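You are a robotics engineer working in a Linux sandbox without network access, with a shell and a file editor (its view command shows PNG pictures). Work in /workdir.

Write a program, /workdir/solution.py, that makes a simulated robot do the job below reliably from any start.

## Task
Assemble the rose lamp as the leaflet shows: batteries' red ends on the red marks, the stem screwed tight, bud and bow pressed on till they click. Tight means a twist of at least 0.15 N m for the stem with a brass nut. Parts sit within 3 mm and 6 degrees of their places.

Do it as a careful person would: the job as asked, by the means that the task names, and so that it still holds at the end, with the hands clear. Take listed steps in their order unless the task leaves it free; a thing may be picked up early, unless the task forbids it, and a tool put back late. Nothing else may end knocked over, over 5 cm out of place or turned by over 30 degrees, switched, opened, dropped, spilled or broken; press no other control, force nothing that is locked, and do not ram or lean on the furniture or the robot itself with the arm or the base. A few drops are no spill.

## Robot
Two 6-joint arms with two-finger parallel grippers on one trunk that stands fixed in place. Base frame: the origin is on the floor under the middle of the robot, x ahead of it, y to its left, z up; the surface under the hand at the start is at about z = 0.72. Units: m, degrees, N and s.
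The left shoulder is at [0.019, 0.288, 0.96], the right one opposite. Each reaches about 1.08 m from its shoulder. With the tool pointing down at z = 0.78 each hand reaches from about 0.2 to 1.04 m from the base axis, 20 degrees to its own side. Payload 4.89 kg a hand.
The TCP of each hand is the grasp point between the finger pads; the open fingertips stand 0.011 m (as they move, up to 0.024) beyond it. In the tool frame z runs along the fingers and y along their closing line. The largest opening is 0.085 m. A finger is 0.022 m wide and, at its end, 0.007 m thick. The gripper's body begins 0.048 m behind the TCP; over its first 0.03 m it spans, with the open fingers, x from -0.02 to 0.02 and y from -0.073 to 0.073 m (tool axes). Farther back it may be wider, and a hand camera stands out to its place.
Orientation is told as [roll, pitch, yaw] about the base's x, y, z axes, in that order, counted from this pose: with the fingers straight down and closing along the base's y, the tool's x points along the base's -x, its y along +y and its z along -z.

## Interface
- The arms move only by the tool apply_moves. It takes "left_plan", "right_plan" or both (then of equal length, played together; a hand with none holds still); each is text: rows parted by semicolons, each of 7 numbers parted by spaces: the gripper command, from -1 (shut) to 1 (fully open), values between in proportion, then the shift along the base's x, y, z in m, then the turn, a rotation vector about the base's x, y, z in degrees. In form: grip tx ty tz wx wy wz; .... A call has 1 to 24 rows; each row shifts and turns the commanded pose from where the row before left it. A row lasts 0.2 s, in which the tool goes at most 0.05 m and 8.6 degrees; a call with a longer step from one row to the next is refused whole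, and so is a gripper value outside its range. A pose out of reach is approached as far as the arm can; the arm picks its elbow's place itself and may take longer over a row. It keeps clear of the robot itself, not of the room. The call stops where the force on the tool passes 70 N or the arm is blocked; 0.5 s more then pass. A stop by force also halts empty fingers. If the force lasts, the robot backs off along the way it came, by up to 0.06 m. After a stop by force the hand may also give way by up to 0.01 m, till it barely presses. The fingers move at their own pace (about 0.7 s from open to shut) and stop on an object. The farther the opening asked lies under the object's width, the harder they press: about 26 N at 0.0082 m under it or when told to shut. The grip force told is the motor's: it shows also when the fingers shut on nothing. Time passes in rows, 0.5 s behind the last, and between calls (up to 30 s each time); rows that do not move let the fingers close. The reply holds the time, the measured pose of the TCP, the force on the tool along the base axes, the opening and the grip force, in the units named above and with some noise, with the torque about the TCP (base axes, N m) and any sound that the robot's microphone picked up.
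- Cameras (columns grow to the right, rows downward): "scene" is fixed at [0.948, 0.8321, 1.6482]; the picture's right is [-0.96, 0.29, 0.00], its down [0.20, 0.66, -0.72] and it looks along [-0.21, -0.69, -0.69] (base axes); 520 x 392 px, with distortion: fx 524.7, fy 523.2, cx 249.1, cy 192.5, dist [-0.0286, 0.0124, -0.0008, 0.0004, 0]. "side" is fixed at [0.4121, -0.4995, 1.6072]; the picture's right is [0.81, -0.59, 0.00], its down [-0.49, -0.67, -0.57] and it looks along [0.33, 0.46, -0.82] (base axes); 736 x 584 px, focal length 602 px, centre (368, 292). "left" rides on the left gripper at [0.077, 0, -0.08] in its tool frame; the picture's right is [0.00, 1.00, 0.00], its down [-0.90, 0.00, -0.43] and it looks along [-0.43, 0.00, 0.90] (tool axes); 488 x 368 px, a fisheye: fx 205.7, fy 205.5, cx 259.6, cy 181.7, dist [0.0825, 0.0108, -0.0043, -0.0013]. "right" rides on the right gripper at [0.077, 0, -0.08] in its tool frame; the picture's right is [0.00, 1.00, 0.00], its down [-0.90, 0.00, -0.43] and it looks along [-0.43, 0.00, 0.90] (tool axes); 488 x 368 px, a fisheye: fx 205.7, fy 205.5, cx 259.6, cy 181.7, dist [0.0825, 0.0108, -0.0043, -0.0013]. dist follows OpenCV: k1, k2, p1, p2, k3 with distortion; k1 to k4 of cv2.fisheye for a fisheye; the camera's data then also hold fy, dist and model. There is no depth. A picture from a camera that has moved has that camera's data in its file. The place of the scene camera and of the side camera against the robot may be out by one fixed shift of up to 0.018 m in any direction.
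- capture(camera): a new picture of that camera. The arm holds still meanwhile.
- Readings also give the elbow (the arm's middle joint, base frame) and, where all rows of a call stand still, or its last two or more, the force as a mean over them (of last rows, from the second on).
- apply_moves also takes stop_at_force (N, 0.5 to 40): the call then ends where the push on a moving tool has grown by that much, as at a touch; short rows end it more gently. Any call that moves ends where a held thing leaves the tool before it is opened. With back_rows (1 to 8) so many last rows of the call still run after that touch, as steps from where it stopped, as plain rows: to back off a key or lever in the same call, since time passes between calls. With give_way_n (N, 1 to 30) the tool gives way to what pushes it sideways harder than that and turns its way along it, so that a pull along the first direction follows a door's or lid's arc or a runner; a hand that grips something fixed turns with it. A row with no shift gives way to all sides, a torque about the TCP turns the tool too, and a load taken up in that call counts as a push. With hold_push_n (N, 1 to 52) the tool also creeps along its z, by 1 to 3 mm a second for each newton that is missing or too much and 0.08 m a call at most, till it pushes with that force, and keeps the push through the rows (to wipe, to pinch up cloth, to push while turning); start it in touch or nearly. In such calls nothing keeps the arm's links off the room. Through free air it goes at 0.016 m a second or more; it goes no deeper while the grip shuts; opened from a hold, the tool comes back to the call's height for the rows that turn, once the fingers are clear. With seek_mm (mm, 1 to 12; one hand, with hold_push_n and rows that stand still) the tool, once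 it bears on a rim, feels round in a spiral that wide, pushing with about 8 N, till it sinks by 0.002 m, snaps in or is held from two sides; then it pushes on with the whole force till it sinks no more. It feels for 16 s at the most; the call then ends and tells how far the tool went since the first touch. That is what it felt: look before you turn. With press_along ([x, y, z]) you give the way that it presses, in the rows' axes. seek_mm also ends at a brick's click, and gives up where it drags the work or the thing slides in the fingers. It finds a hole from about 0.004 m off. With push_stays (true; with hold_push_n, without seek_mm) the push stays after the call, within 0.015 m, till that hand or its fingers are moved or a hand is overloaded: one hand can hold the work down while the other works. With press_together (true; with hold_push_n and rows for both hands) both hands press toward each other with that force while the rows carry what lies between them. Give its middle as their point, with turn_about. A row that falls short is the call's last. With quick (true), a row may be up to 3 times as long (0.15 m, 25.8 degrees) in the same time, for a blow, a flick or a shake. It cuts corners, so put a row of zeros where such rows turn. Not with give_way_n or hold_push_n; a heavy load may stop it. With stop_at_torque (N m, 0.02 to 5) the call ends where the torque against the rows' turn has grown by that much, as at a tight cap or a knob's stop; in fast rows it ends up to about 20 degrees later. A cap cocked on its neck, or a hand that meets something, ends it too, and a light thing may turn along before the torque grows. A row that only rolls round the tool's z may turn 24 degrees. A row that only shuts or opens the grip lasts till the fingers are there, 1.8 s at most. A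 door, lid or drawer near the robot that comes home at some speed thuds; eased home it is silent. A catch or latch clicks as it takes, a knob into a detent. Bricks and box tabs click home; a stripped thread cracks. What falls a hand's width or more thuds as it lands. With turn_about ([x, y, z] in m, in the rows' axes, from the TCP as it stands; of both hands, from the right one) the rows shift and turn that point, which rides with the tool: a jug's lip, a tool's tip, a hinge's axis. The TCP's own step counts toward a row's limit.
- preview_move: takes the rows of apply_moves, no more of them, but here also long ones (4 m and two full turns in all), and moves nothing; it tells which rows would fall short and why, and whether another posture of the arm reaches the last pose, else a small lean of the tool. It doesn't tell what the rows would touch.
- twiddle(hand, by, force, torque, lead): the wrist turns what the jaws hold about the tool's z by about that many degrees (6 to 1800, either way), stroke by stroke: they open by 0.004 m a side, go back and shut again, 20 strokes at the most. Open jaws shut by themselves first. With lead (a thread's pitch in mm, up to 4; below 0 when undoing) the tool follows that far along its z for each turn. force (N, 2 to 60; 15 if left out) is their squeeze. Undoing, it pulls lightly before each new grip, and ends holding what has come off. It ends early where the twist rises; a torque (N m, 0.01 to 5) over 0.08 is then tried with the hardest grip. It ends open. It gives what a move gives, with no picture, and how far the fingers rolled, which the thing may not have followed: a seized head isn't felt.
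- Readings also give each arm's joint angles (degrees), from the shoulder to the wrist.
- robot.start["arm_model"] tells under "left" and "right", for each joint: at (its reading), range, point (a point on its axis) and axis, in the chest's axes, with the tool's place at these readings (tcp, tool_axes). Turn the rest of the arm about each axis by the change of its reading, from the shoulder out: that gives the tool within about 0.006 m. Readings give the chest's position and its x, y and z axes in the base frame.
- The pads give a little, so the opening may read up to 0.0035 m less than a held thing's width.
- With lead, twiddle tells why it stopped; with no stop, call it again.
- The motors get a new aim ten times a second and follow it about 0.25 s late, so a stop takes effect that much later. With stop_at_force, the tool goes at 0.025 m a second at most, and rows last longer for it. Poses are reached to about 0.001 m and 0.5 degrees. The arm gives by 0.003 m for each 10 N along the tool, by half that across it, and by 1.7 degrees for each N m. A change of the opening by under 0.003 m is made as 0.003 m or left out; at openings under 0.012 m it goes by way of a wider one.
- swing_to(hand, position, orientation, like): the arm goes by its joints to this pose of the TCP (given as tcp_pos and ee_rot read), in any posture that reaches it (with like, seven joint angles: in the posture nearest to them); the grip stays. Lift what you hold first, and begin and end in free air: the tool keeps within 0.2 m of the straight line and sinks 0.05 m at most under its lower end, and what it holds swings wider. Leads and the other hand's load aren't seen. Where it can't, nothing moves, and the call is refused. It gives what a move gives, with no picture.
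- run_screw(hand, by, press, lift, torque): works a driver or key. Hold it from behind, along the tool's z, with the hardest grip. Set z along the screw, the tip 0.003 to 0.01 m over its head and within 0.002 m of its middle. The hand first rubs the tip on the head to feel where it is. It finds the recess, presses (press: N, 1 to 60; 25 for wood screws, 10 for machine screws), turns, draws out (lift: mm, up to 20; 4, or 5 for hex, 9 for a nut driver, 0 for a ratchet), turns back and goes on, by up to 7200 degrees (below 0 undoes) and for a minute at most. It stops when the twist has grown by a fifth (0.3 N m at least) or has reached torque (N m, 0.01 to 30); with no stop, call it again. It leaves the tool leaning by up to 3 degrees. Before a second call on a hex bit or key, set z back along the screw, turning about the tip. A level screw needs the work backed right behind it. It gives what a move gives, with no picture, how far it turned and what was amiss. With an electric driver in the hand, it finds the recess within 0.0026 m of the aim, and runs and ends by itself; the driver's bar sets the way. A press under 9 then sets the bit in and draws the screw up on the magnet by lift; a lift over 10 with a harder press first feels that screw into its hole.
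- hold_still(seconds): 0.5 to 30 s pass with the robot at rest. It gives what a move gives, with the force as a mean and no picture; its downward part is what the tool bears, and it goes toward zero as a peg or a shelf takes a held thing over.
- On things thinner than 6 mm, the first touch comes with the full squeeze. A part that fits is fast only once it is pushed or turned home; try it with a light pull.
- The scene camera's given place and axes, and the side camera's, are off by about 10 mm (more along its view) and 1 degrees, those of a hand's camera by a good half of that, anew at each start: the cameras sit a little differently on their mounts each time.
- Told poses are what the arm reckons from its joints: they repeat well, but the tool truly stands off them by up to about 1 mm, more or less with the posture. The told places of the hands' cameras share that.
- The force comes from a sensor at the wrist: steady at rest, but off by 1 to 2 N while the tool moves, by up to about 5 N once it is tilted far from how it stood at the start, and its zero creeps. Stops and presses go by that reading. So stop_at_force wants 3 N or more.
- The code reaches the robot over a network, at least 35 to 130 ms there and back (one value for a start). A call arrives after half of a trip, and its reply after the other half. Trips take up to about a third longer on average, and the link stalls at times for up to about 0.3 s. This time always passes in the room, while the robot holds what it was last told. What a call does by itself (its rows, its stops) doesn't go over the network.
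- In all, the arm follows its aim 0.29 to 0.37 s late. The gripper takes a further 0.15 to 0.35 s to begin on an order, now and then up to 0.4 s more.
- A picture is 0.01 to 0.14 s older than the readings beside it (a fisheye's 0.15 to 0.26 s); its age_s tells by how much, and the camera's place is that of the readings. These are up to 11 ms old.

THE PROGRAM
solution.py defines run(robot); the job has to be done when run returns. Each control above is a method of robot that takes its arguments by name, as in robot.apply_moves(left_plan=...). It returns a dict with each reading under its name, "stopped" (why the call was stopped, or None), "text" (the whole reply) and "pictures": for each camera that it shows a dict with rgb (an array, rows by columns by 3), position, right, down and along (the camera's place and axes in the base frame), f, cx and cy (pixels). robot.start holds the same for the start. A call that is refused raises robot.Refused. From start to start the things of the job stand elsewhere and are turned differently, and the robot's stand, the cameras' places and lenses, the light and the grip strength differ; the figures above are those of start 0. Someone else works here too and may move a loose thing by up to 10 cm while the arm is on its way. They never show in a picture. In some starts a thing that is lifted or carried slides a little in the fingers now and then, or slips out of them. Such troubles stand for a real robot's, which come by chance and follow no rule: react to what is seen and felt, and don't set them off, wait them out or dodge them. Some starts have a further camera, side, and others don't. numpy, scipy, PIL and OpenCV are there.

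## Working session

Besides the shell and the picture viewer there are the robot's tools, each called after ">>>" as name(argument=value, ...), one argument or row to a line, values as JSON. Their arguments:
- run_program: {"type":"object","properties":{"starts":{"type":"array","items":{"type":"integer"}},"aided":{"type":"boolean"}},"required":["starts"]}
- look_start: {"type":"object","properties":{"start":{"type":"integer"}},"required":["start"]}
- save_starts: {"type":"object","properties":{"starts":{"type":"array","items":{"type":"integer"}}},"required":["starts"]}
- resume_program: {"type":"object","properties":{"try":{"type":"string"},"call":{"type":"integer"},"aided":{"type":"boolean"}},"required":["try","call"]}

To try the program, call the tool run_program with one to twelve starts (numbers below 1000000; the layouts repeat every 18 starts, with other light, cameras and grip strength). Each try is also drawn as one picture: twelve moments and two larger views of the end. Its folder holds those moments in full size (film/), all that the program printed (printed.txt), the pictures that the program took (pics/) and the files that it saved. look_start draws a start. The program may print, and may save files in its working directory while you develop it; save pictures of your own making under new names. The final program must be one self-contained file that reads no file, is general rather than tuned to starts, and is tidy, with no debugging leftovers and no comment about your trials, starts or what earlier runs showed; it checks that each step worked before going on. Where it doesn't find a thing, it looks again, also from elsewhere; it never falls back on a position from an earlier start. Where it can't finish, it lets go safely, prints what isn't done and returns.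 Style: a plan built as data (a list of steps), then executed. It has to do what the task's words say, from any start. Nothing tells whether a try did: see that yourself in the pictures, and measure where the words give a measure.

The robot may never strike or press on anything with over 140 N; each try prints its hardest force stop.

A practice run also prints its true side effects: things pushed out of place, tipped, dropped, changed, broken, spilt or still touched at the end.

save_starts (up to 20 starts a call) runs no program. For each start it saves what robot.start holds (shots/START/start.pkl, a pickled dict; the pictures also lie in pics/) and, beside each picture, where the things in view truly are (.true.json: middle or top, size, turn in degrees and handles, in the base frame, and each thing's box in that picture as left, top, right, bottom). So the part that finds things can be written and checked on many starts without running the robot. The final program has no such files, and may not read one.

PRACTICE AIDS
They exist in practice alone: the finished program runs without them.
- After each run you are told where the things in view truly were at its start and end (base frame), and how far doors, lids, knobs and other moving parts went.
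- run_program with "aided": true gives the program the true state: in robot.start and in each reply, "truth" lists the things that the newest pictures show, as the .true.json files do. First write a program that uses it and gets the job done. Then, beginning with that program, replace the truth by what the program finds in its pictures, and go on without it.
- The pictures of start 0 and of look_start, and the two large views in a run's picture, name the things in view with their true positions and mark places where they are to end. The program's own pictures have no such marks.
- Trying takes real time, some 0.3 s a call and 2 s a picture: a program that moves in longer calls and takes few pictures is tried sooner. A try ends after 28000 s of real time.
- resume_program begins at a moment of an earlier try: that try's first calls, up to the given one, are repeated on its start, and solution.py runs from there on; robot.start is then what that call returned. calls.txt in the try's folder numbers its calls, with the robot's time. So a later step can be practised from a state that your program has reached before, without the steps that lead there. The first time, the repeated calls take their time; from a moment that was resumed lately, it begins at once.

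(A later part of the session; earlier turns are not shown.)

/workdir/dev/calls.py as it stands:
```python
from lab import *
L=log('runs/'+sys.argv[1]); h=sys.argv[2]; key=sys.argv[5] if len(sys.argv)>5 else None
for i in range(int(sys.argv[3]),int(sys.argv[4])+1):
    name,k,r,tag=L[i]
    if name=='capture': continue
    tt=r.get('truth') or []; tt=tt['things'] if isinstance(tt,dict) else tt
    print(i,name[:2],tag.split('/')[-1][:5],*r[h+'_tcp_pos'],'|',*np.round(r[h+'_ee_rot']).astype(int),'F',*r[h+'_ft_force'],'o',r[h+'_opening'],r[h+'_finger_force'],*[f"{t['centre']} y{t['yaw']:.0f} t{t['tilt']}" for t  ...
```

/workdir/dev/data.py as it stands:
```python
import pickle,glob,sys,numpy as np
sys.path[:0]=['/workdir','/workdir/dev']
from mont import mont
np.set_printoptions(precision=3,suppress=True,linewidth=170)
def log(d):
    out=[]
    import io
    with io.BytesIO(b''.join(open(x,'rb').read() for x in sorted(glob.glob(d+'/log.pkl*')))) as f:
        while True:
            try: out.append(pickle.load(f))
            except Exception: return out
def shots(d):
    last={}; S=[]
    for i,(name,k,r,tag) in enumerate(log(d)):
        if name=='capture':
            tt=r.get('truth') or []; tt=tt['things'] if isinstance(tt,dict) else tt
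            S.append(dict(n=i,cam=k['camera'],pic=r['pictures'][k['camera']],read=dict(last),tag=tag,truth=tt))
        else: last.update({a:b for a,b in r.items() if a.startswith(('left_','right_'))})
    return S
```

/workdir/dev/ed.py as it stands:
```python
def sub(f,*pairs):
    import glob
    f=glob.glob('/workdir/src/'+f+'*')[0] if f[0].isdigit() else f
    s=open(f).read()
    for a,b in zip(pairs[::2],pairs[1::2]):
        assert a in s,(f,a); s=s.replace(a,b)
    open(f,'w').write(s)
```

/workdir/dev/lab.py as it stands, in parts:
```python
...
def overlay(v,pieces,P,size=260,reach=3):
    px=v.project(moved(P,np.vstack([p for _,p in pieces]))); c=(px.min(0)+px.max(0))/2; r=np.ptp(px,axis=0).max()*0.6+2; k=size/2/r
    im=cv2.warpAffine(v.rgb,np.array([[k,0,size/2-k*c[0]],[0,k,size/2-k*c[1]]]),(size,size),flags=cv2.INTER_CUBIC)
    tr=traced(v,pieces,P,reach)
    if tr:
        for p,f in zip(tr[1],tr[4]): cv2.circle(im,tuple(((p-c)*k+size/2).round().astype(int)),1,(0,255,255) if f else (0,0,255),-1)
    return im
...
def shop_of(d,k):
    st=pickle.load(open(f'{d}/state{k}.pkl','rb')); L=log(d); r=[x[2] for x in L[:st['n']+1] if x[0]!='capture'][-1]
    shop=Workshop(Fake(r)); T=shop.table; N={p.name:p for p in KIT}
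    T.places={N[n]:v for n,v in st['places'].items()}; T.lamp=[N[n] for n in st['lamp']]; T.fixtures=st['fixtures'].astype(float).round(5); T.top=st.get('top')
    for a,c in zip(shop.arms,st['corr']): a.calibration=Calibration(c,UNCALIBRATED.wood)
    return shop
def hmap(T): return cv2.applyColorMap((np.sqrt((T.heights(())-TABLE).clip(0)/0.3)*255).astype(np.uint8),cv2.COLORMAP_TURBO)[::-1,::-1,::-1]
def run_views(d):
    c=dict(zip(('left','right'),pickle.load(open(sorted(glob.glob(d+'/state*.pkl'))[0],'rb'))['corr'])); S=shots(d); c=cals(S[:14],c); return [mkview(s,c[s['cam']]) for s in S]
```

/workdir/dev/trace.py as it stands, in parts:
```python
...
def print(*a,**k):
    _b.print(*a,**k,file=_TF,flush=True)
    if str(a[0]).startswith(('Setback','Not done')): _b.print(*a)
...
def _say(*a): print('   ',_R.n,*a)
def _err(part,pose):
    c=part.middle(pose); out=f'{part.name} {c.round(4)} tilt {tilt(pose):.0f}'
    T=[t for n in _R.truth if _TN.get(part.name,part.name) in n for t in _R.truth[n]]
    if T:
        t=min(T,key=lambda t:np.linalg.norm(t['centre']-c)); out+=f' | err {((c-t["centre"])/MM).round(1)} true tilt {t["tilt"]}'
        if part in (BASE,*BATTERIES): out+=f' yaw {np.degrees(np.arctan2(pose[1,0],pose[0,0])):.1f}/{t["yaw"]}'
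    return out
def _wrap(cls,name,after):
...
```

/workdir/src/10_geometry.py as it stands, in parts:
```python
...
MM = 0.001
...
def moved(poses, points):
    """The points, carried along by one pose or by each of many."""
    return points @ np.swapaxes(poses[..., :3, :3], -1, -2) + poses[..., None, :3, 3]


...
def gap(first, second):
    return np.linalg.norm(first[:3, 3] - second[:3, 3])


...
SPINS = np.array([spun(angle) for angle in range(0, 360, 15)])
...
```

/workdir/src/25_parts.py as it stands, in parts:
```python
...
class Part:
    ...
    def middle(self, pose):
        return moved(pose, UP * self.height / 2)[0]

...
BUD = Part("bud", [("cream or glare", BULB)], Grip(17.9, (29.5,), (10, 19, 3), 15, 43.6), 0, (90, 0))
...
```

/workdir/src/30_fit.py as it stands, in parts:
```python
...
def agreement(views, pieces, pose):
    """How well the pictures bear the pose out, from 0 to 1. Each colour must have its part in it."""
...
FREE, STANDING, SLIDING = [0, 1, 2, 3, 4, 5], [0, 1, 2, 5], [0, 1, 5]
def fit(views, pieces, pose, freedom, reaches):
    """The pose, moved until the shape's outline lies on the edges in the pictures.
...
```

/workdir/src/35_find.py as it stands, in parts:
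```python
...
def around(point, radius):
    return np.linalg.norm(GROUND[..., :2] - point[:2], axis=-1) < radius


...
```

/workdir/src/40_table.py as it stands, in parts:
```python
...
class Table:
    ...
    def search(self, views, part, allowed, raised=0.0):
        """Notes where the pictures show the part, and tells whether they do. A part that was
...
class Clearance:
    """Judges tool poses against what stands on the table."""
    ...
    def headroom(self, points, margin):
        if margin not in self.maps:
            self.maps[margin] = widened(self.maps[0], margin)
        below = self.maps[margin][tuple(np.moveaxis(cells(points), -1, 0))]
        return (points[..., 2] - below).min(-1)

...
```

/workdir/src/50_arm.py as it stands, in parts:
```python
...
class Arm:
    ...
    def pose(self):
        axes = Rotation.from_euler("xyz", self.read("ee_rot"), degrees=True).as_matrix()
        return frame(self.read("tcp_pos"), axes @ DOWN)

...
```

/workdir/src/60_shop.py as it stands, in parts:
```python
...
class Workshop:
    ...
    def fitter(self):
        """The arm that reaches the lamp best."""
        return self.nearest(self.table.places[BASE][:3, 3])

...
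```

>>> run_program(
  starts=[84,85,86,87,88,89],
  aided=true,
)

```text
start 84: the program ran to its end; ended at 2271 s after 1090 calls; force stops 0; side effects: none; picture: runs/058_start84/film.png
truly, at the start (base frame, m): round lamp base middle [0.8, -0.19, 0.745], turned -90.0 degrees; white battery with a red end middle [0.644, -0.151, 0.727], turned 98.0 degrees; white battery with a red end middle [0.674, -0.438, 0.727], turned 117.0 degrees; moss green cover middle [0.862, -0.328, 0.729], turned 2.0 degrees; sleeve with two leaves middle [0.925, 0.166, 0.737], turned 62.0 degrees; pale green calyx middle [0.656, 0.121, 0.728], turned -102.0 degrees; wide red petal cup middle [0.756, 0.061, 0.747], turned -91.0 degrees; narrow pink petal cup middle [0.664, -0.003, 0.739], turned -60.0 degrees; clear dome middle [0.774, -0.466, 0.813], turned 169.0 degrees; stem with a brass nut middle [0.737, -0.033, 0.742], turned -76.0 degrees; cream light bud middle [0.867, -0.1, 0.729], turned 72.0 degrees; purple rosette bow middle [0.746, -0.318, 0.732], turned -66.0 degrees; yellow posy middle [0.73, 0.205, 0.754], turned -90.0 degrees; white name card middle [0.67, 0.245, 0.745], turned -90.0 degrees; gold grooved post middle [0.785, 0.205, 0.812], turned -180.0 degrees; yellow posy middle [0.73, 0.285, 0.754], turned -90.0 degrees
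truly, at the end (base frame, m): round lamp base middle [0.8, -0.187, 0.745], turned -93.0 degrees; white battery with a red end middle [0.772, -0.186, 0.735], turned -93.0 degrees; white battery with a red end middle [0.828, -0.189, 0.735], turned 87.0 degrees; moss green cover middle [0.801, -0.187, 0.752], turned 14.0 degrees; sleeve with two leaves middle [0.8, -0.188, 0.791], turned 136.0 degrees; pale green calyx middle [0.799, -0.189, 0.816], turned -127.0 degrees; wide red petal cup middle [0.8, -0.187, 0.839], turned -142.0 degrees; narrow pink petal cup middle [0.8, -0.187, 0.849], turned -82.0 degrees; clear dome middle [0.799, -0.186, 0.84], turned 63.0 degrees; stem with a brass nut middle [0.8, -0.187, 0.803], turned 131.0 degrees; cream light bud middle [0.8, -0.187, 0.861], turned -78.0 degrees; purple rosette bow middle [0.799, -0.186, 0.939], turned -47.0 degrees; pink flower crown middle [0.67, 0.45, 0.751], turned -90.0 degrees; white name card middle [0.67, 0.245, 0.745], turned -90.0 degrees; folded teal t-shirt middle [0.75, -0.672, 0.751], turned -89.0 degrees; yellow posy middle [0.73, 0.285, 0.754], turned -90.0 degrees
Setback at 'lay in the second battery': the second battery slipped out of the fingers.
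Setback at 'slide the red cup on': the red cup has slid in the fingers.
Setback at 'press the bud on': the bud has moved.

start 85: the program ran to its end; ended at 2124 s after 1015 calls; force stops 0; side effects: none; picture: runs/058_start85/film.png
truly, at the start (base frame, m): round lamp base middle [0.786, -0.118, 0.745], turned -109.0 degrees; white battery with a red end middle [0.89, 0.125, 0.727], turned 45.0 degrees; white battery with a red end middle [0.885, -0.003, 0.727], turned 2.0 degrees; moss green cover middle [0.895, -0.301, 0.729], turned -136.0 degrees; sleeve with two leaves middle [0.649, 0.12, 0.737], turned 132.0 degrees; pale green calyx middle [0.785, 0.022, 0.738], turned 51.0 degrees; wide red petal cup middle [0.744, 0.142, 0.748], turned -116.0 degrees; narrow pink petal cup middle [0.648, 0.253, 0.739], turned 78.0 degrees; clear dome middle [0.699, -0.328, 0.813], turned 86.0 degrees; stem with a brass nut middle [0.822, 0.102, 0.739], turned -57.0 degrees; cream light bud middle [0.882, 0.04, 0.729], turned -25.0 degrees; purple rosette bow middle [0.628, -0.083, 0.732], turned -172.0 degrees; gold grooved post middle [0.785, 0.305, 0.812], turned -180.0 degrees; yellow posy middle [0.73, 0.305, 0.754], turned -90.0 degrees; white name card middle [0.67, 0.345, 0.745], turned -90.0 degrees; gold grooved post middle [0.785, 0.385, 0.812], turned -180.0 degrees
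truly, at the end (base frame, m): round lamp base middle [0.789, -0.118, 0.745], turned -119.0 degrees; white battery with a red end middle [0.765, -0.104, 0.735], turned -119.0 degrees; white battery with a red end middle [0.814, -0.132, 0.735], turned 61.0 degrees; moss green cover middle [0.789, -0.118, 0.752], turned -132.0 degrees; sleeve with two leaves middle [0.789, -0.118, 0.791], turned 117.0 degrees; pale green calyx middle [0.791, -0.117, 0.816], turned 41.0 degrees; wide red petal cup middle [0.789, -0.118, 0.839], turned -127.0 degrees; narrow pink petal cup middle [0.789, -0.118, 0.849], turned 51.0 degrees; clear dome middle [0.789, -0.119, 0.84], turned -21.0 degrees; stem with a brass nut middle [0.789, -0.118, 0.803], turned -158.0 degrees; cream light bud middle [0.789, -0.118, 0.861], turned 58.0 degrees; purple rosette bow middle [0.789, -0.119, 0.939], turned 177.0 degrees; pink flower crown middle [0.67, 0.55, 0.751], turned -90.0 degrees; white name card middle [0.67, 0.345, 0.745], turned -90.0 degrees; yellow posy middle [0.73, 0.385, 0.754], turned -90.0 degrees; folded teal t-shirt middle [0.75, -0.572, 0.751], turned -89.0 degrees
Setback at 'screw the stem on': something is in the way of the stem.
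Setback at 'press the bud on': the bud has moved.

start 86: the program ran to its end; ended at 1984 s after 1010 calls; force stops 0; side effects: none; picture: runs/058_start86/film.png
truly, at the start (base frame, m): round lamp base middle [0.766, -0.088, 0.745], turned -72.0 degrees; white battery with a red end middle [0.635, -0.145, 0.73], turned -34.0 degrees; white battery with a red end middle [0.878, -0.107, 0.727], turned -77.0 degrees; moss green cover middle [0.933, -0.323, 0.729], turned 95.0 degrees; sleeve with two leaves middle [0.648, 0.203, 0.737], turned -161.0 degrees; pale green calyx middle [0.629, 0.037, 0.728], turned 48.0 degrees; wide red petal cup middle [0.871, 0.065, 0.738], turned -158.0 degrees; narrow pink petal cup middle [0.635, 0.108, 0.739], turned -95.0 degrees; clear dome middle [0.698, -0.367, 0.813], turned 137.0 degrees; stem with a brass nut middle [0.922, 0.243, 0.728], turned -11.0 degrees; cream light bud middle [0.803, 0.181, 0.739], turned -103.0 degrees; purple rosette bow middle [0.788, -0.225, 0.732], turned -23.0 degrees; folded teal t-shirt middle [0.75, -0.572, 0.751], turned -89.0 degrees; white name card middle [0.67, 0.345, 0.745], turned -90.0 degrees; folded teal t-shirt middle [0.754, -0.579, 0.73], turned -91.0 degrees; yellow posy middle [0.73, 0.305, 0.754], turned -90.0 degrees
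truly, at the end (base frame, m): round lamp base middle [0.768, -0.089, 0.745], turned -83.0 degrees; white battery with a red end middle [0.796, -0.086, 0.735], turned 97.0 degrees; moss green cover middle [0.769, -0.09, 0.752], turned 99.0 degrees; sleeve with two leaves middle [0.768, -0.09, 0.791], turned -175.0 degrees; pale green calyx middle [0.771, -0.089, 0.816], turned 16.0 degrees; wide red petal cup middle [0.769, -0.089, 0.839], turned 129.0 degrees; narrow pink petal cup middle [0.768, -0.089, 0.849], turned -112.0 degrees; clear dome middle [0.769, -0.089, 0.84], turned 118.0 degrees; stem with a brass nut middle [0.768, -0.089, 0.803], turned 17.0 degrees; cream light bud middle [0.768, -0.089, 0.861], turned -50.0 degrees; purple rosette bow middle [0.769, -0.089, 0.939], turned -18.0 degrees; pink flower crown middle [0.67, 0.55, 0.751], turned -90.0 degrees; white name card middle [0.67, 0.345, 0.745], turned -90.0 degrees; yellow posy middle [0.73, 0.385, 0.754], turned -90.0 degrees; folded teal t-shirt middle [0.75, -0.572, 0.751], turned -89.0 degrees; gold grooved post middle [0.785, 0.385, 0.812], turned -180.0 degrees

start 87: the program ran to its end; ended at 1926 s after 935 calls; force stops 0; side effects: none; picture: runs/058_start87/film.png
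truly, at the start (base frame, m): round lamp base middle [0.745, -0.16, 0.745], turned -89.0 degrees; white battery with a red end middle [0.578, -0.247, 0.727], turned 68.0 degrees; white battery with a red end middle [0.844, -0.15, 0.727], turned 124.0 degrees; moss green cover middle [0.852, -0.349, 0.729], turned 8.0 degrees; sleeve with two leaves middle [0.711, 0.016, 0.747], turned -68.0 degrees; pale green calyx middle [0.617, 0.055, 0.728], turned 45.0 degrees; wide red petal cup middle [0.837, 0.198, 0.737], turned 19.0 degrees; narrow pink petal cup middle [0.613, 0.175, 0.739], turned 101.0 degrees; clear dome middle [0.652, -0.397, 0.813], turned -128.0 degrees; stem with a brass nut middle [0.908, 0.219, 0.729], turned 95.0 degrees; cream light bud middle [0.668, -0.096, 0.729], turned 10.0 degrees; purple rosette bow middle [0.685, -0.276, 0.732], turned -84.0 degrees; gold grooved post middle [0.735, 0.255, 0.812], turned -180.0 degrees; yellow posy middle [0.68, 0.255, 0.754], turned -90.0 degrees; gold grooved post middle [0.735, 0.335, 0.812], turned -180.0 degrees; yellow posy middle [0.68, 0.335, 0.754], turned -90.0 degrees
truly, at the end (base frame, m): round lamp base middle [0.743, -0.16, 0.745], turned -106.0 degrees; white battery with a red end middle [0.716, -0.152, 0.735], turned -107.0 degrees; white battery with a red end middle [0.77, -0.167, 0.735], turned 74.0 degrees; moss green cover middle [0.743, -0.16, 0.752], turned 14.0 degrees; sleeve with two leaves middle [0.744, -0.16, 0.791], turned -132.0 degrees; pale green calyx middle [0.745, -0.159, 0.816], turned 28.0 degrees; wide red petal cup middle [0.744, -0.159, 0.839], turned 48.0 degrees; narrow pink petal cup middle [0.743, -0.159, 0.849], turned 68.0 degrees; clear dome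 middle [0.742, -0.159, 0.84], turned -105.0 degrees; stem with a brass nut middle [0.743, -0.16, 0.803], turned -62.0 degrees; cream light bud middle [0.743, -0.16, 0.861], turned 4.0 degrees; purple rosette bow middle [0.742, -0.159, 0.939], turned -78.0 degrees; pink flower crown middle [0.62, 0.5, 0.751], turned -90.0 degrees; white name card middle [0.62, 0.295, 0.745], turned -90.0 degrees; yellow posy middle [0.68, 0.335, 0.754], turned -90.0 degrees; folded teal t-shirt middle [0.7, -0.622, 0.751], turned -89.0 degrees
Setback at 'lay in the second battery': the second battery has moved.
Setback at 'screw the stem on': something stands on the spot for the stem.

start 88: the program ran to its end; ended at 2179 s after 1109 calls; force stops 0; side effects: none; picture: runs/058_start88/film.png
truly, at the start (base frame, m): round lamp base middle [0.753, 0.07, 0.745], turned 179.0 degrees; white battery with a red end middle [0.595, 0.382, 0.727], turned -125.0 degrees; white battery with a red end middle [0.618, 0.196, 0.727], turned 86.0 degrees; moss green cover middle [0.831, -0.18, 0.729], turned 70.0 degrees; sleeve with two leaves middle [0.902, 0.413, 0.737], turned -34.0 degrees; pale green calyx middle [0.777, 0.36, 0.738], turned 98.0 degrees; wide red petal cup middle [0.646, 0.106, 0.74], turned -144.0 degrees; narrow pink petal cup middle [0.697, 0.394, 0.739], turned 101.0 degrees; clear dome middle [0.676, -0.204, 0.813], turned -94.0 degrees; stem with a brass nut middle [0.591, 0.274, 0.728], turned -169.0 degrees; cream light bud middle [0.83, 0.273, 0.729], turned 81.0 degrees; purple rosette bow middle [0.691, -0.101, 0.732], turned 150.0 degrees; yellow posy middle [0.68, 0.455, 0.754], turned -90.0 degrees; gold grooved post middle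 [0.735, 0.455, 0.812], turned -180.0 degrees; white name card middle [0.62, 0.495, 0.745], turned -90.0 degrees; folded teal t-shirt middle [0.7, -0.422, 0.751], turned -89.0 degrees
truly, at the end (base frame, m): round lamp base middle [0.753, 0.072, 0.745], turned 168.0 degrees; white battery with a red end middle [0.759, 0.1, 0.735], turned 168.0 degrees; white battery with a red end middle [0.748, 0.044, 0.735], turned -12.0 degrees; moss green cover middle [0.754, 0.072, 0.752], turned 78.0 degrees; sleeve with two leaves middle [0.753, 0.072, 0.791], turned -27.0 degrees; pale green calyx middle [0.754, 0.074, 0.816], turned 71.0 degrees; wide red petal cup middle [0.753, 0.072, 0.839], turned 171.0 degrees; narrow pink petal cup middle [0.753, 0.072, 0.849], turned 82.0 degrees; clear dome middle [0.755, 0.072, 0.84], turned -34.0 degrees; stem with a brass nut middle [0.753, 0.072, 0.803], turned -100.0 degrees; cream light bud middle [0.753, 0.072, 0.861], turned -19.0 degrees; purple rosette bow middle [0.755, 0.072, 0.939], turned 90.0 degrees; white name card middle [0.62, 0.495, 0.745], turned -90.0 degrees; yellow posy middle [0.68, 0.535, 0.754], turned -90.0 degrees; yellow posy middle [0.68, 0.455, 0.754], turned -90.0 degrees; gold grooved post middle [0.735, 0.535, 0.812], turned -180.0 degrees
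Setback at 'lay in the second battery': the second battery slipped out of the fingers.
Setback at 'lay in the second battery': the second battery has moved.
Setback at 'slide the leaf sleeve on': the leaf sleeve has slid in the fingers.
Setback at 'press the bud on': the bud has moved.
Setback at 'press the bud on': the bud has moved.

start 89: the program ran to its end; ended at 1913 s after 936 calls; force stops 0; side effects: none; picture: runs/058_start89/film.png
truly, at the start (base frame, m): round lamp base middle [0.759, -0.156, 0.745], turned -97.0 degrees; white battery with a red end middle [0.573, -0.394, 0.727], turned -125.0 degrees; white battery with a red end middle [0.609, -0.004, 0.727], turned -88.0 degrees; moss green cover middle [0.795, -0.3, 0.729], turned -90.0 degrees; sleeve with two leaves middle [0.653, 0.069, 0.737], turned -178.0 degrees; pale green calyx middle [0.83, -0.024, 0.728], turned -172.0 degrees; wide red petal cup middle [0.837, 0.264, 0.737], turned -135.0 degrees; narrow pink petal cup middle [0.63, 0.167, 0.739], turned -7.0 degrees; clear dome middle [0.671, -0.352, 0.813], turned -96.0 degrees; stem with a brass nut middle [0.793, 0.064, 0.739], turned 90.0 degrees; cream light bud middle [0.719, 0.136, 0.739], turned -25.0 degrees; purple rosette bow middle [0.573, -0.209, 0.732], turned 176.0 degrees; gold grooved post middle [0.735, 0.255, 0.812], turned -180.0 degrees; yellow posy middle [0.68, 0.255, 0.754], turned -90.0 degrees; gold grooved post middle [0.735, 0.335, 0.812], turned -180.0 degrees; white name card middle [0.62, 0.295, 0.745], turned -90.0 degrees
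truly, at the end (base frame, m): round lamp base middle [0.761, -0.155, 0.745], turned -102.0 degrees; white battery with a red end middle [0.733, -0.149, 0.735], turned -102.0 degrees; white battery with a red end middle [0.788, -0.161, 0.735], turned 78.0 degrees; moss green cover middle [0.761, -0.156, 0.752], turned -59.0 degrees; sleeve with two leaves middle [0.761, -0.155, 0.791], turned 175.0 degrees; pale green calyx middle [0.759, -0.155, 0.816], turned 175.0 degrees; wide red petal cup middle [0.761, -0.155, 0.839], turned 173.0 degrees; narrow pink petal cup middle [0.761, -0.155, 0.849], turned -36.0 degrees; clear dome middle [0.761, -0.154, 0.84], turned 170.0 degrees; stem with a brass nut middle [0.761, -0.155, 0.803], turned -73.0 degrees; cream light bud middle [0.761, -0.155, 0.861], turned -123.0 degrees; purple rosette bow middle [0.761, -0.154, 0.939], turned 177.0 degrees; pink flower crown middle [0.62, 0.5, 0.751], turned -90.0 degrees; white name card middle [0.62, 0.295, 0.745], turned -90.0 degrees; yellow posy middle [0.68, 0.335, 0.754], turned -90.0 degrees; folded teal t-shirt middle [0.7, -0.622, 0.751], turned -89.0 degrees
Setback at 'press the bud on': the bud has moved.
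```

```bash
cd /workdir; ./keep 058; for r in 056_start73 058_start84 058_start85 058_start88 058_start89; do echo "-- $r"; W=130 ./tl $r "Done: slide the pink" "Done: press the bud" | grep "locate\|grasp\|Setb\|took"; done; for r in 058_start85 058_start87; do echo "-- $r"; W=130 ./tl $r "Done: put the cover" "Done: screw" | grep -v "sight\|>>"; done
```

```text
-- 056_start73
 743 locate bud [0.7312 0.172 0.7384] tilt 90 | err [ 0.2 -0. -0.6] 90
 743 grasp right relay lean 0 tilt 30 open 0.034 roll -57 cost 0.03
Setback at 'press the bud on': the bud has moved.
 765 locate bud [0.7313 0.1723 0.7381] tilt 90 | err [ 0.3 0.3 -0.9] 90
 765 grasp left relay lean 0 tilt 40 open 0.034 roll 66 cost 0.24
 777 took 0.018 seen-hold [ 0.1 -0.3 0.1]
 797 locate bud [0.6599 0.1508 0.7418] tilt 0 | err [-0.1 0.8 -0.2] 0
 797 grasp left direct tilt 0 open 0.034 roll 6 cost 0.00
 810 took 0.018 seen-hold [-0.6 0.3 0. ]
-- 058_start84
 859 locate bud [ 0.8671 -0.1002 0.7288] tilt 91 | err [ 0.1 -0.2 -0.2] 90
 859 grasp right relay lean 91 tilt 11 open 0.034 roll 28 cost 0.61
 871 took 0.0176 seen-hold [-0.3 0.5 -0.1]
 892 locate bud [ 0.6605 -0.0506 0.7286] tilt 90 | err [ 0.5 -0.6 -0.4] 90
 892 grasp left relay lean 0 tilt 40 open 0.034 roll 3 cost 0.00
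Setback at 'press the bud on': the bud has moved.
 914 locate bud [ 0.6604 -0.0507 0.7286] tilt 89 | err [ 0.4 -0.7 -0.4] 90
 914 grasp right relay lean 0 tilt 59 open 0.034 roll -126 cost 0.15
 927 took 0.018 seen-hold [0.2 0.2 0.3]
 951 locate bud [0.6593 0.0004 0.7418] tilt 0 | err [ 0.3 0.4 -0.2] 0
 951 grasp right direct tilt 0 open 0.034 roll -0 cost 0.00
 967 took 0.018 seen-hold [-0.9 -0.2 0. ]
-- 058_start85
 788 locate bud [0.8818 0.0399 0.7289] tilt 91 | err [-0.2 -0.1 -0.1] 90
 788 grasp left relay lean 91 tilt 1 open 0.034 roll -80 cost 0.67
 800 took 0.018 seen-hold [-0.2 0.1 -0. ]
 820 locate bud [0.6619 0.0911 0.7287] tilt 90 | err [ 0.9 0.1 -0.3] 90
 820 grasp left relay lean 0 tilt 40 open 0.034 roll 15 cost 0.00
Setback at 'press the bud on': the bud has moved.
 836 locate bud [0.6622 0.0907 0.7286] tilt 89 | err [ 1.2 -0.3 -0.4] 90
 836 grasp right relay lean 0 tilt 59 open 0.034 roll -110 cost 0.11
 851 took 0.0177 seen-hold [-0. 0. -0.]
 874 locate bud [0.6601 0.1402 0.7418] tilt 0 | err [ 0.1 -0.8 -0.2] 0
 874 grasp right direct tilt 0 open 0.034 roll -0 cost 0.00
 890 took 0.018 seen-hold [-0.9 0.1 -0. ]
-- 058_start88
 841 locate bud [0.8318 0.2731 0.7286] tilt 90 | err [ 1.8 0.1 -0.4] 90
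 841 grasp left relay lean 0 tilt 40 open 0.034 roll 8 cost 0.20
Setback at 'press the bud on': the bud has moved.
 858 locate bud [0.8316 0.2732 0.7286] tilt 90 | err [ 1.6 0.2 -0.4] 90
 858 grasp left relay lean 90 tilt 0 open 0.034 roll 8 cost 0.20
 868 took 0.0175 seen-hold [-1.9 0.7 -0. ]
 888 locate bud [0.614 0.2801 0.7288] tilt 90 | err [ 1. 0.1 -0.2] 90
 888 grasp left relay lean 0 tilt 40 open 0.034 roll 18 cost 0.00
Setback at 'press the bud on': the bud has moved.
 904 locate bud [0.614 0.28 0.7287] tilt 90 | err [ 1. 0. -0.3] 90
 904 grasp right relay lean 0 tilt 60 open 0.034 roll -120 cost 0.13
 918 took 0.0175 seen-hold [-0.4 0.1 -0.7]
 942 locate bud [0.6126 0.2219 0.7418] tilt 0 | err [ 0.6 -0.1 -0.2] 0
 942 grasp left direct tilt 0 open 0.034 roll -0 cost 0.00
 955 took 0.0179 seen-hold [-0.9 0.4 -0. ]
-- 058_start89
 717 locate bud [0.718 0.1362 0.7384] tilt 91 | err [-1. 0.2 -0.6] 90
 717 grasp left relay lean 0 tilt 41 open 0.034 roll 8 cost 0.00
Setback at 'press the bud on': the bud has moved.
 742 locate bud [0.7518 0.0532 0.7379] tilt 90 | err [-1.2 1.2 -1.1] 90
 742 grasp right relay lean 0 tilt 40 open 0.034 roll 55 cost 0.03
 758 took 0.0179 seen-hold [-1. 0.2 -0.9]
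 781 locate bud [0.6038 0.0468 0.7418] tilt 0 | err [-1.2 0.8 -0.2] 0
 781 grasp right direct tilt 0 open 0.034 roll 5 cost 0.00
 797 took 0.0179 seen-hold [-1.4 -0.3 -0. ]
-- 058_start85
Done: put the cover in.
 265 locate stem [0.8224 0.1017 0.7393] tilt 98 | err [ 0.4 -0.3 0.3] 98
 265 grasp left relay lean 98 tilt 7 open 0.023 roll 46 cost 0.02
 273 feel True [ 0. -0.1 3.9] [-0.3 -0.6 0.2]
Setback at 'screw the stem on': something is in the way of the stem.
 283 locate stem [0.8223 0.1018 0.7394] tilt 98 | err [ 0.3 -0.2 0.4] 98
 283 grasp left relay lean 98 tilt 18 open 0.023 roll 39 cost 0.01
 295 took 0.0069 seen-hold [-0.2 -0.1 -0.1]
 303 feel False [-0.8 0.1 0.6] [ 0.8 0.1 -0.9]
 304 feel True [-0.7 -0.4 10.7] [ 1.4 0. -0.3]
 307 put [ 0.723 -0.028 0.819] tilt 18
 319 locate stem [ 0.7291 -0.0329 0.7285] tilt 98 | err [0.1 0.1 0.5] 98
 319 grasp left relay lean 0 tilt 48 open 0.023 roll -14 cost 0.20
 334 took 0.0069 seen-hold [-4.3 -4.4 4.8]
 342 feel False [ 0.3 -0.4 -0.2] [0.2 0. 1.5]
 343 feel True [ 0.4 -0.1 11.3] [ 0.3 -0.1 2.4]
 345 put [0.671 0.024 0.834] tilt 50
 354 locate stem [0.6669 0.0436 0.7625] tilt 0 | err [-0.1 -0.4 0.5] 0
 354 grasp right direct tilt 0 open 0.023 roll -4 cost 0.00
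 370 took 0.0069 seen-hold [-0.1 0.1 0. ]
 380 feel True [ 0.2 0.5 15.1] [-0.2 -0.2 1.1]
 405 feel True [0.6 0.5 6.3] [-0.3 0.4 1.4]
 406 secure True excess -0.7
Done: screw the stem on.
-- 058_start87
Done: put the cover in.
 255 locate stem [0.9082 0.219 0.7286] tilt 98 | err [ 0.2 -0. -0.4] 98
 255 grasp left relay lean 98 tilt 16 open 0.023 roll 9 cost 0.60
 268 took 0.0068 seen-hold [-0.5 -0.8 0.2]
 277 feel False [-0.1 -0.2 0.8] [0.2 1.4 0.7]
 278 feel True [-0.1 0. 16.1] [1. 1.3 0.5]
Setback at 'screw the stem on': something stands on the spot for the stem.
 287 feel False [-0.6 -0.7 -0.2] [0.5 1.3 0.7]
 288 feel True [-0.7 -0.7 14.9] [0.4 1.5 0.5]
 290 put [ 0.635 -0.012 0.827] tilt 6
 302 locate stem [ 0.6204 -0.0122 0.7318] tilt 104 | err [-0.6 0.8 -0.2] 104
 302 grasp right relay lean 0 tilt 44 open 0.023 roll 19 cost 0.00
 314 took 0.0068 seen-hold [-2.2 3.8 2.1]
 322 feel False [-0.8 -0.1 -0.7] [1.9 0. 4.3]
 323 feel True [-0.8 -0.6 10. ] [1.6 0. 5. ]
 325 put [ 0.792 -0.284 0.832] tilt 60
 335 locate stem [ 0.7888 -0.2709 0.7625] tilt 0 | err [-0.2 0.1 0.5] 0
 335 grasp right direct tilt 0 open 0.023 roll 2 cost 0.00
 346 took 0.0068 seen-hold [0.2 0.1 0. ]
 356 feel True [ 0.1 -0.5 15. ] [0.4 0. 0.5]
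 382 feel True [0.8 0. 6.6] [0.4 0.2 1.4]
 383 secure True excess -0.4
Done: screw the stem on.
```

```bash
cd /workdir && cat > dev/e32.py <<'E'
from lab import *
ims=[]; keep=[]
for d,n in (('056_start73',743),('058_start84',892),('058_start85',820),('058_start88',841),('058_start88',888)):
    V=run_views('runs/'+d); i=[v.s['n'] for v in V].index(n); L=V[i-2:i+1]; v=V[i+1]
    t=[t for t in L[-1].s['truth'] if 'bud' in t['name']][0]
    T=shop_of('runs/'+d,9).table; T.search(L,BUD,around(np.array(t['centre']),0.02)); P=T.places[BUD]
    Q=fit([v],BUD.pieces,P,SLIDING,(6,4,3)); print(d,v.s['tag'],gap(P,Q),agreement([v],BUD.pieces,P),agreement([v],BUD.pieces,Q),np.linalg.norm(BUD.middle(P)-BUD.middle(Q)))
    ims.append(np.vstack([cv2.resize(v.rgb,(260,196)),overlay(v,BUD.pieces,P),overlay(v,BUD.pieces,Q)]))
cv2.imwrite('v/a.png',np.hstack(ims)[...,::-1])
d='runs/058_start87'; V=run_views(d); T=shop_of(d,3).table
v=[v for v in V if 268<v.s['n']<277][0]; h=cv2.resize(hmap(T),(648,368),interpolation=0)
cv2.imwrite('v/b.png',np.hstack([v.rgb,h])[...,::-1])
E
./py dev/e32.py
```

```text
056_start73 /carry_out/take 0.006185074833454119 0.3377560805906346 0.6645129714857867 0.006178208086882843
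058_start84 /carry_out/take 0.005583707716244007 0.36342296743458946 0.6762198616784277 0.005590773901670149
058_start85 /carry_out/take 0.005828034487028473 0.3696253821892942 0.6305716002113426 0.005826757358178325
058_start88 /carry_out/take 0.005529242645852551 0.3182488440195204 0.6173668111112859 0.005524549600723729
058_start88 /carry_out/take 0.006178150383325506 0.33287672648538735 0.6663122157587655 0.00618081439988577
```

View /workdir/v/a.png

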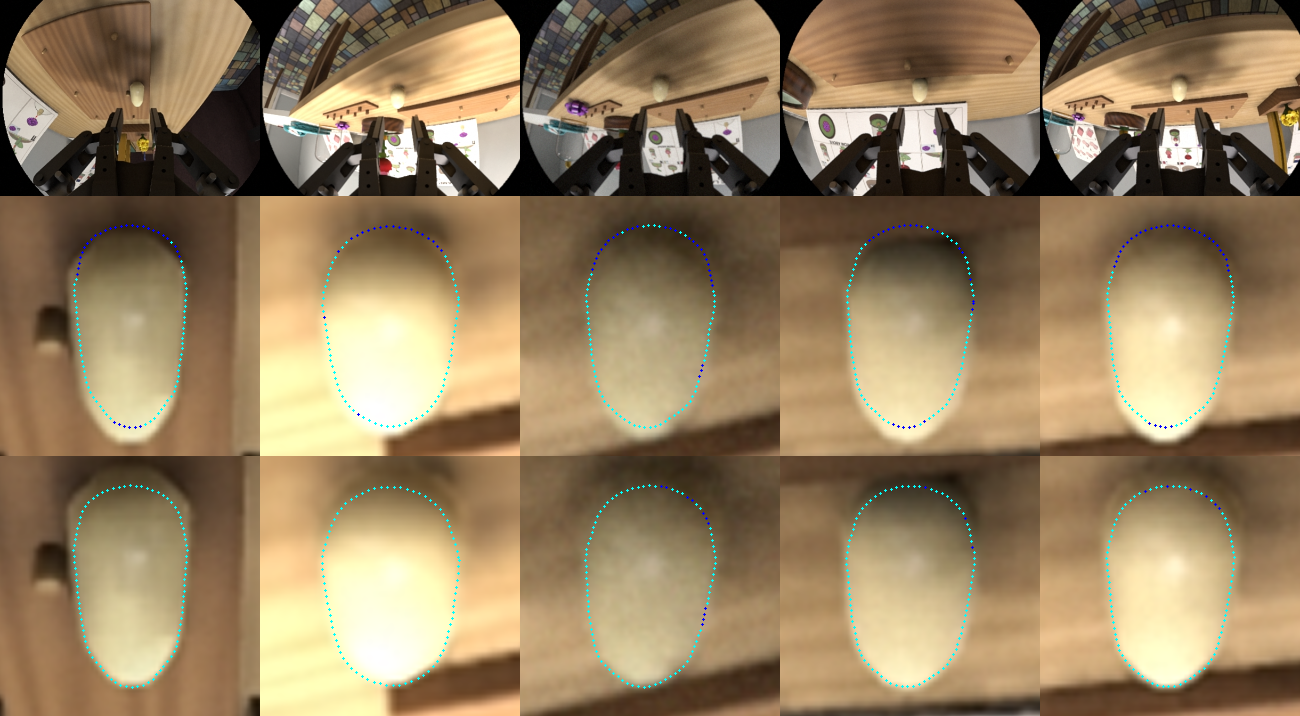

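View /workdir/v/b.png

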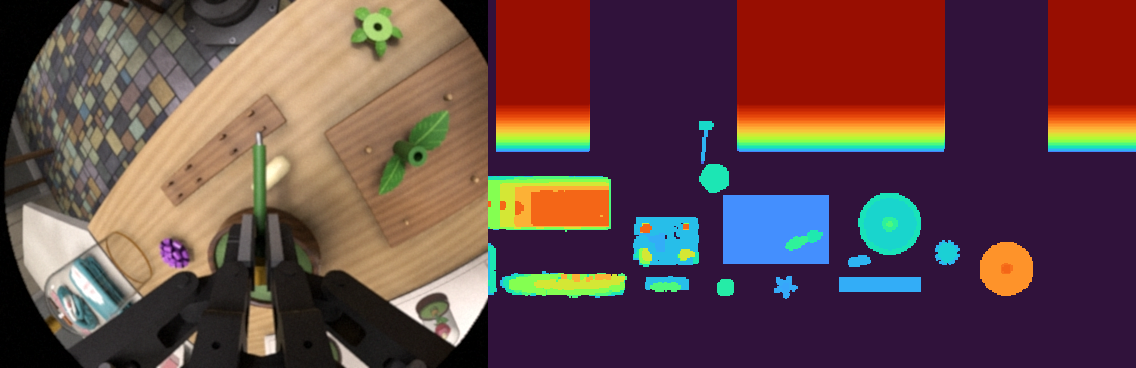

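```bash
cd /workdir && ./py - <<'E'
from ed import sub
sub('40','gap(pose, self.places[part]) < 0.005 and','gap(pose, self.places[part]) < 0.008 and')
sub('60','''        costs = np.repeat(0.06 * np.arange(len(spots)), len(SPINS))
''','''        clearance = Clearance(self.table, [part])
        costs = np.repeat(0.06 * np.arange(len(spots)), len(SPINS))
        costs += 4 * (clearance.headroom(moved(poses @ hold, part.points), 0.006) < -MM)
''','''            room = Clearance(self.table, [part]).costs(self.fitter.side, hands, 0.04, 0, 0.05)
''','''            room = clearance.costs(self.fitter.side, hands, 0.04, 0, 0.05)
''')
E
grep -n "shows(" src/*; ./py dev/calls.py 058_start85 left 268 275 brass | cut -c1-200; grep -n -B3 "in the way" runs/051_start65/trace.txt | cut -c1-150
```

```text
src/40_table.py:126:    def shows(self, view, part, least):
src/60_shop.py:236:        if not self.table.shows(arm.look(), part, 0.3 - 0.03 * self.failures):
src/70_steps.py:75:            if unmoved or table.shows(arm.past_load(arm.look()), BASE, 0.3):
src/70_steps.py:271:        if not shop.table.shows(arm.look(), DOME, 0.2):
268 ap take 0.8131 0.1159 0.7959 | 0 -7 -58 F 0.4 -0.3 -0.2 o 0.0228 0.1 [0.822, 0.102, 0.739] y-57 t98
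269 ap take 0.8131 0.1161 0.7971 | 0 -7 -58 F 0.0 -0.3 -0.5 o 0.0228 0.0 [0.822, 0.102, 0.739] y-57 t98
270 ap take 0.8138 0.1154 0.7958 | 0 -7 -57 F 0.1 -0.5 -0.4 o 0.0228 0.0 [0.822, 0.102, 0.739] y-57 t98
271 ho take 0.8139 0.1154 0.7959 | 0 -7 -57 F 0.3 -0.4 -0.6 o 0.0228 0.0 [0.822, 0.102, 0.739] y-57 t98
273 ap feel 0.8133 0.1158 0.7612 | 0 -7 -58 F -0.3 -0.6 0.2 o 0.0228 0.0 [0.822, 0.102, 0.739] y-57 t98
274 ap take 0.8136 0.1157 0.7999 | 0 -7 -58 F -0.3 -0.2 -1.0 o 0.0228 0.0 [0.822, 0.102, 0.739] y-57 t98
275 ap locat 0.8549 0.0288 0.8315 | 0 0 -30 F 0.0 -0.3 -0.4 o 0.0228 0.1 [0.822, 0.102, 0.739] y-57 t98
47-    261 locate stem [0.8906 0.2776 0.7285] tilt 98 | err [ 0.6 -0.4  0.5] true tilt 98
48-    261 grasp left relay lean 98 tilt 22 open 0.023 roll -51 cost 0.62
49-    270 feel True [ 0.3 -0.5  6.2] [-0.1  1.1  0.8]
50:Setback at 'screw the stem on': something is in the way of the stem.
51-    281 locate stem [0.8908 0.2782 0.7286] tilt 98 | err [0.8 0.2 0.6] true tilt 98
52-    281 grasp left relay lean 98 tilt 22 open 0.023 roll -50 cost 0.62
53-    290 feel True [-0.3 -0.1  4.6] [-0.3  1.   0.8]
54:Setback at 'screw the stem on': something is in the way of the stem.
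```

```bash
cd /workdir && cat > dev/drop.py <<'E'

_play=Arm.play; _left={}; _rng=[]
def _dropping(s,rows,**o):
    if not _rng: _rng.append(np.random.default_rng(int(s.robot.start['pictures']['left']['rgb'].sum())))
    if s.load and not o and len(rows)>1 and 'hand_over' not in _R.tag:
        rows=np.array(rows); part=s.load.part
        left=_left.setdefault(part,_rng[0].uniform(0.01,0.45)); way=np.cumsum(np.linalg.norm(rows[:,:3],axis=1))
        if way[-1]>left:
            k=int((way>left).argmax())+1; _left[part]=1e9
            _play(s,rows[:k]); _say('DROP',_err(part,s.pose@s.load.hold)); load,s.load=s.load,None
            s.grip=min(s.opening+0.012,0.085); _play(s,np.vstack([rows[k:k+4],np.zeros((2,6))])); s.grip=0; _play(s,np.zeros((1,6))); s.load=load
            return _play(s,np.zeros((1,6)))
        _left[part]-=way[-1]
    return _play(s,rows,**o)
Arm.play=_dropping
_wrap(Workshop,'hand_over',lambda r,s,a:_say('handed over'))
def print(*a,**k):
    _b.print(*a,**k,file=_TF,flush=True)
    if str(a[0]).startswith(('Not done')): _b.print(*a)
E
./mk dev/drop.py
```

```text
(no output)
```

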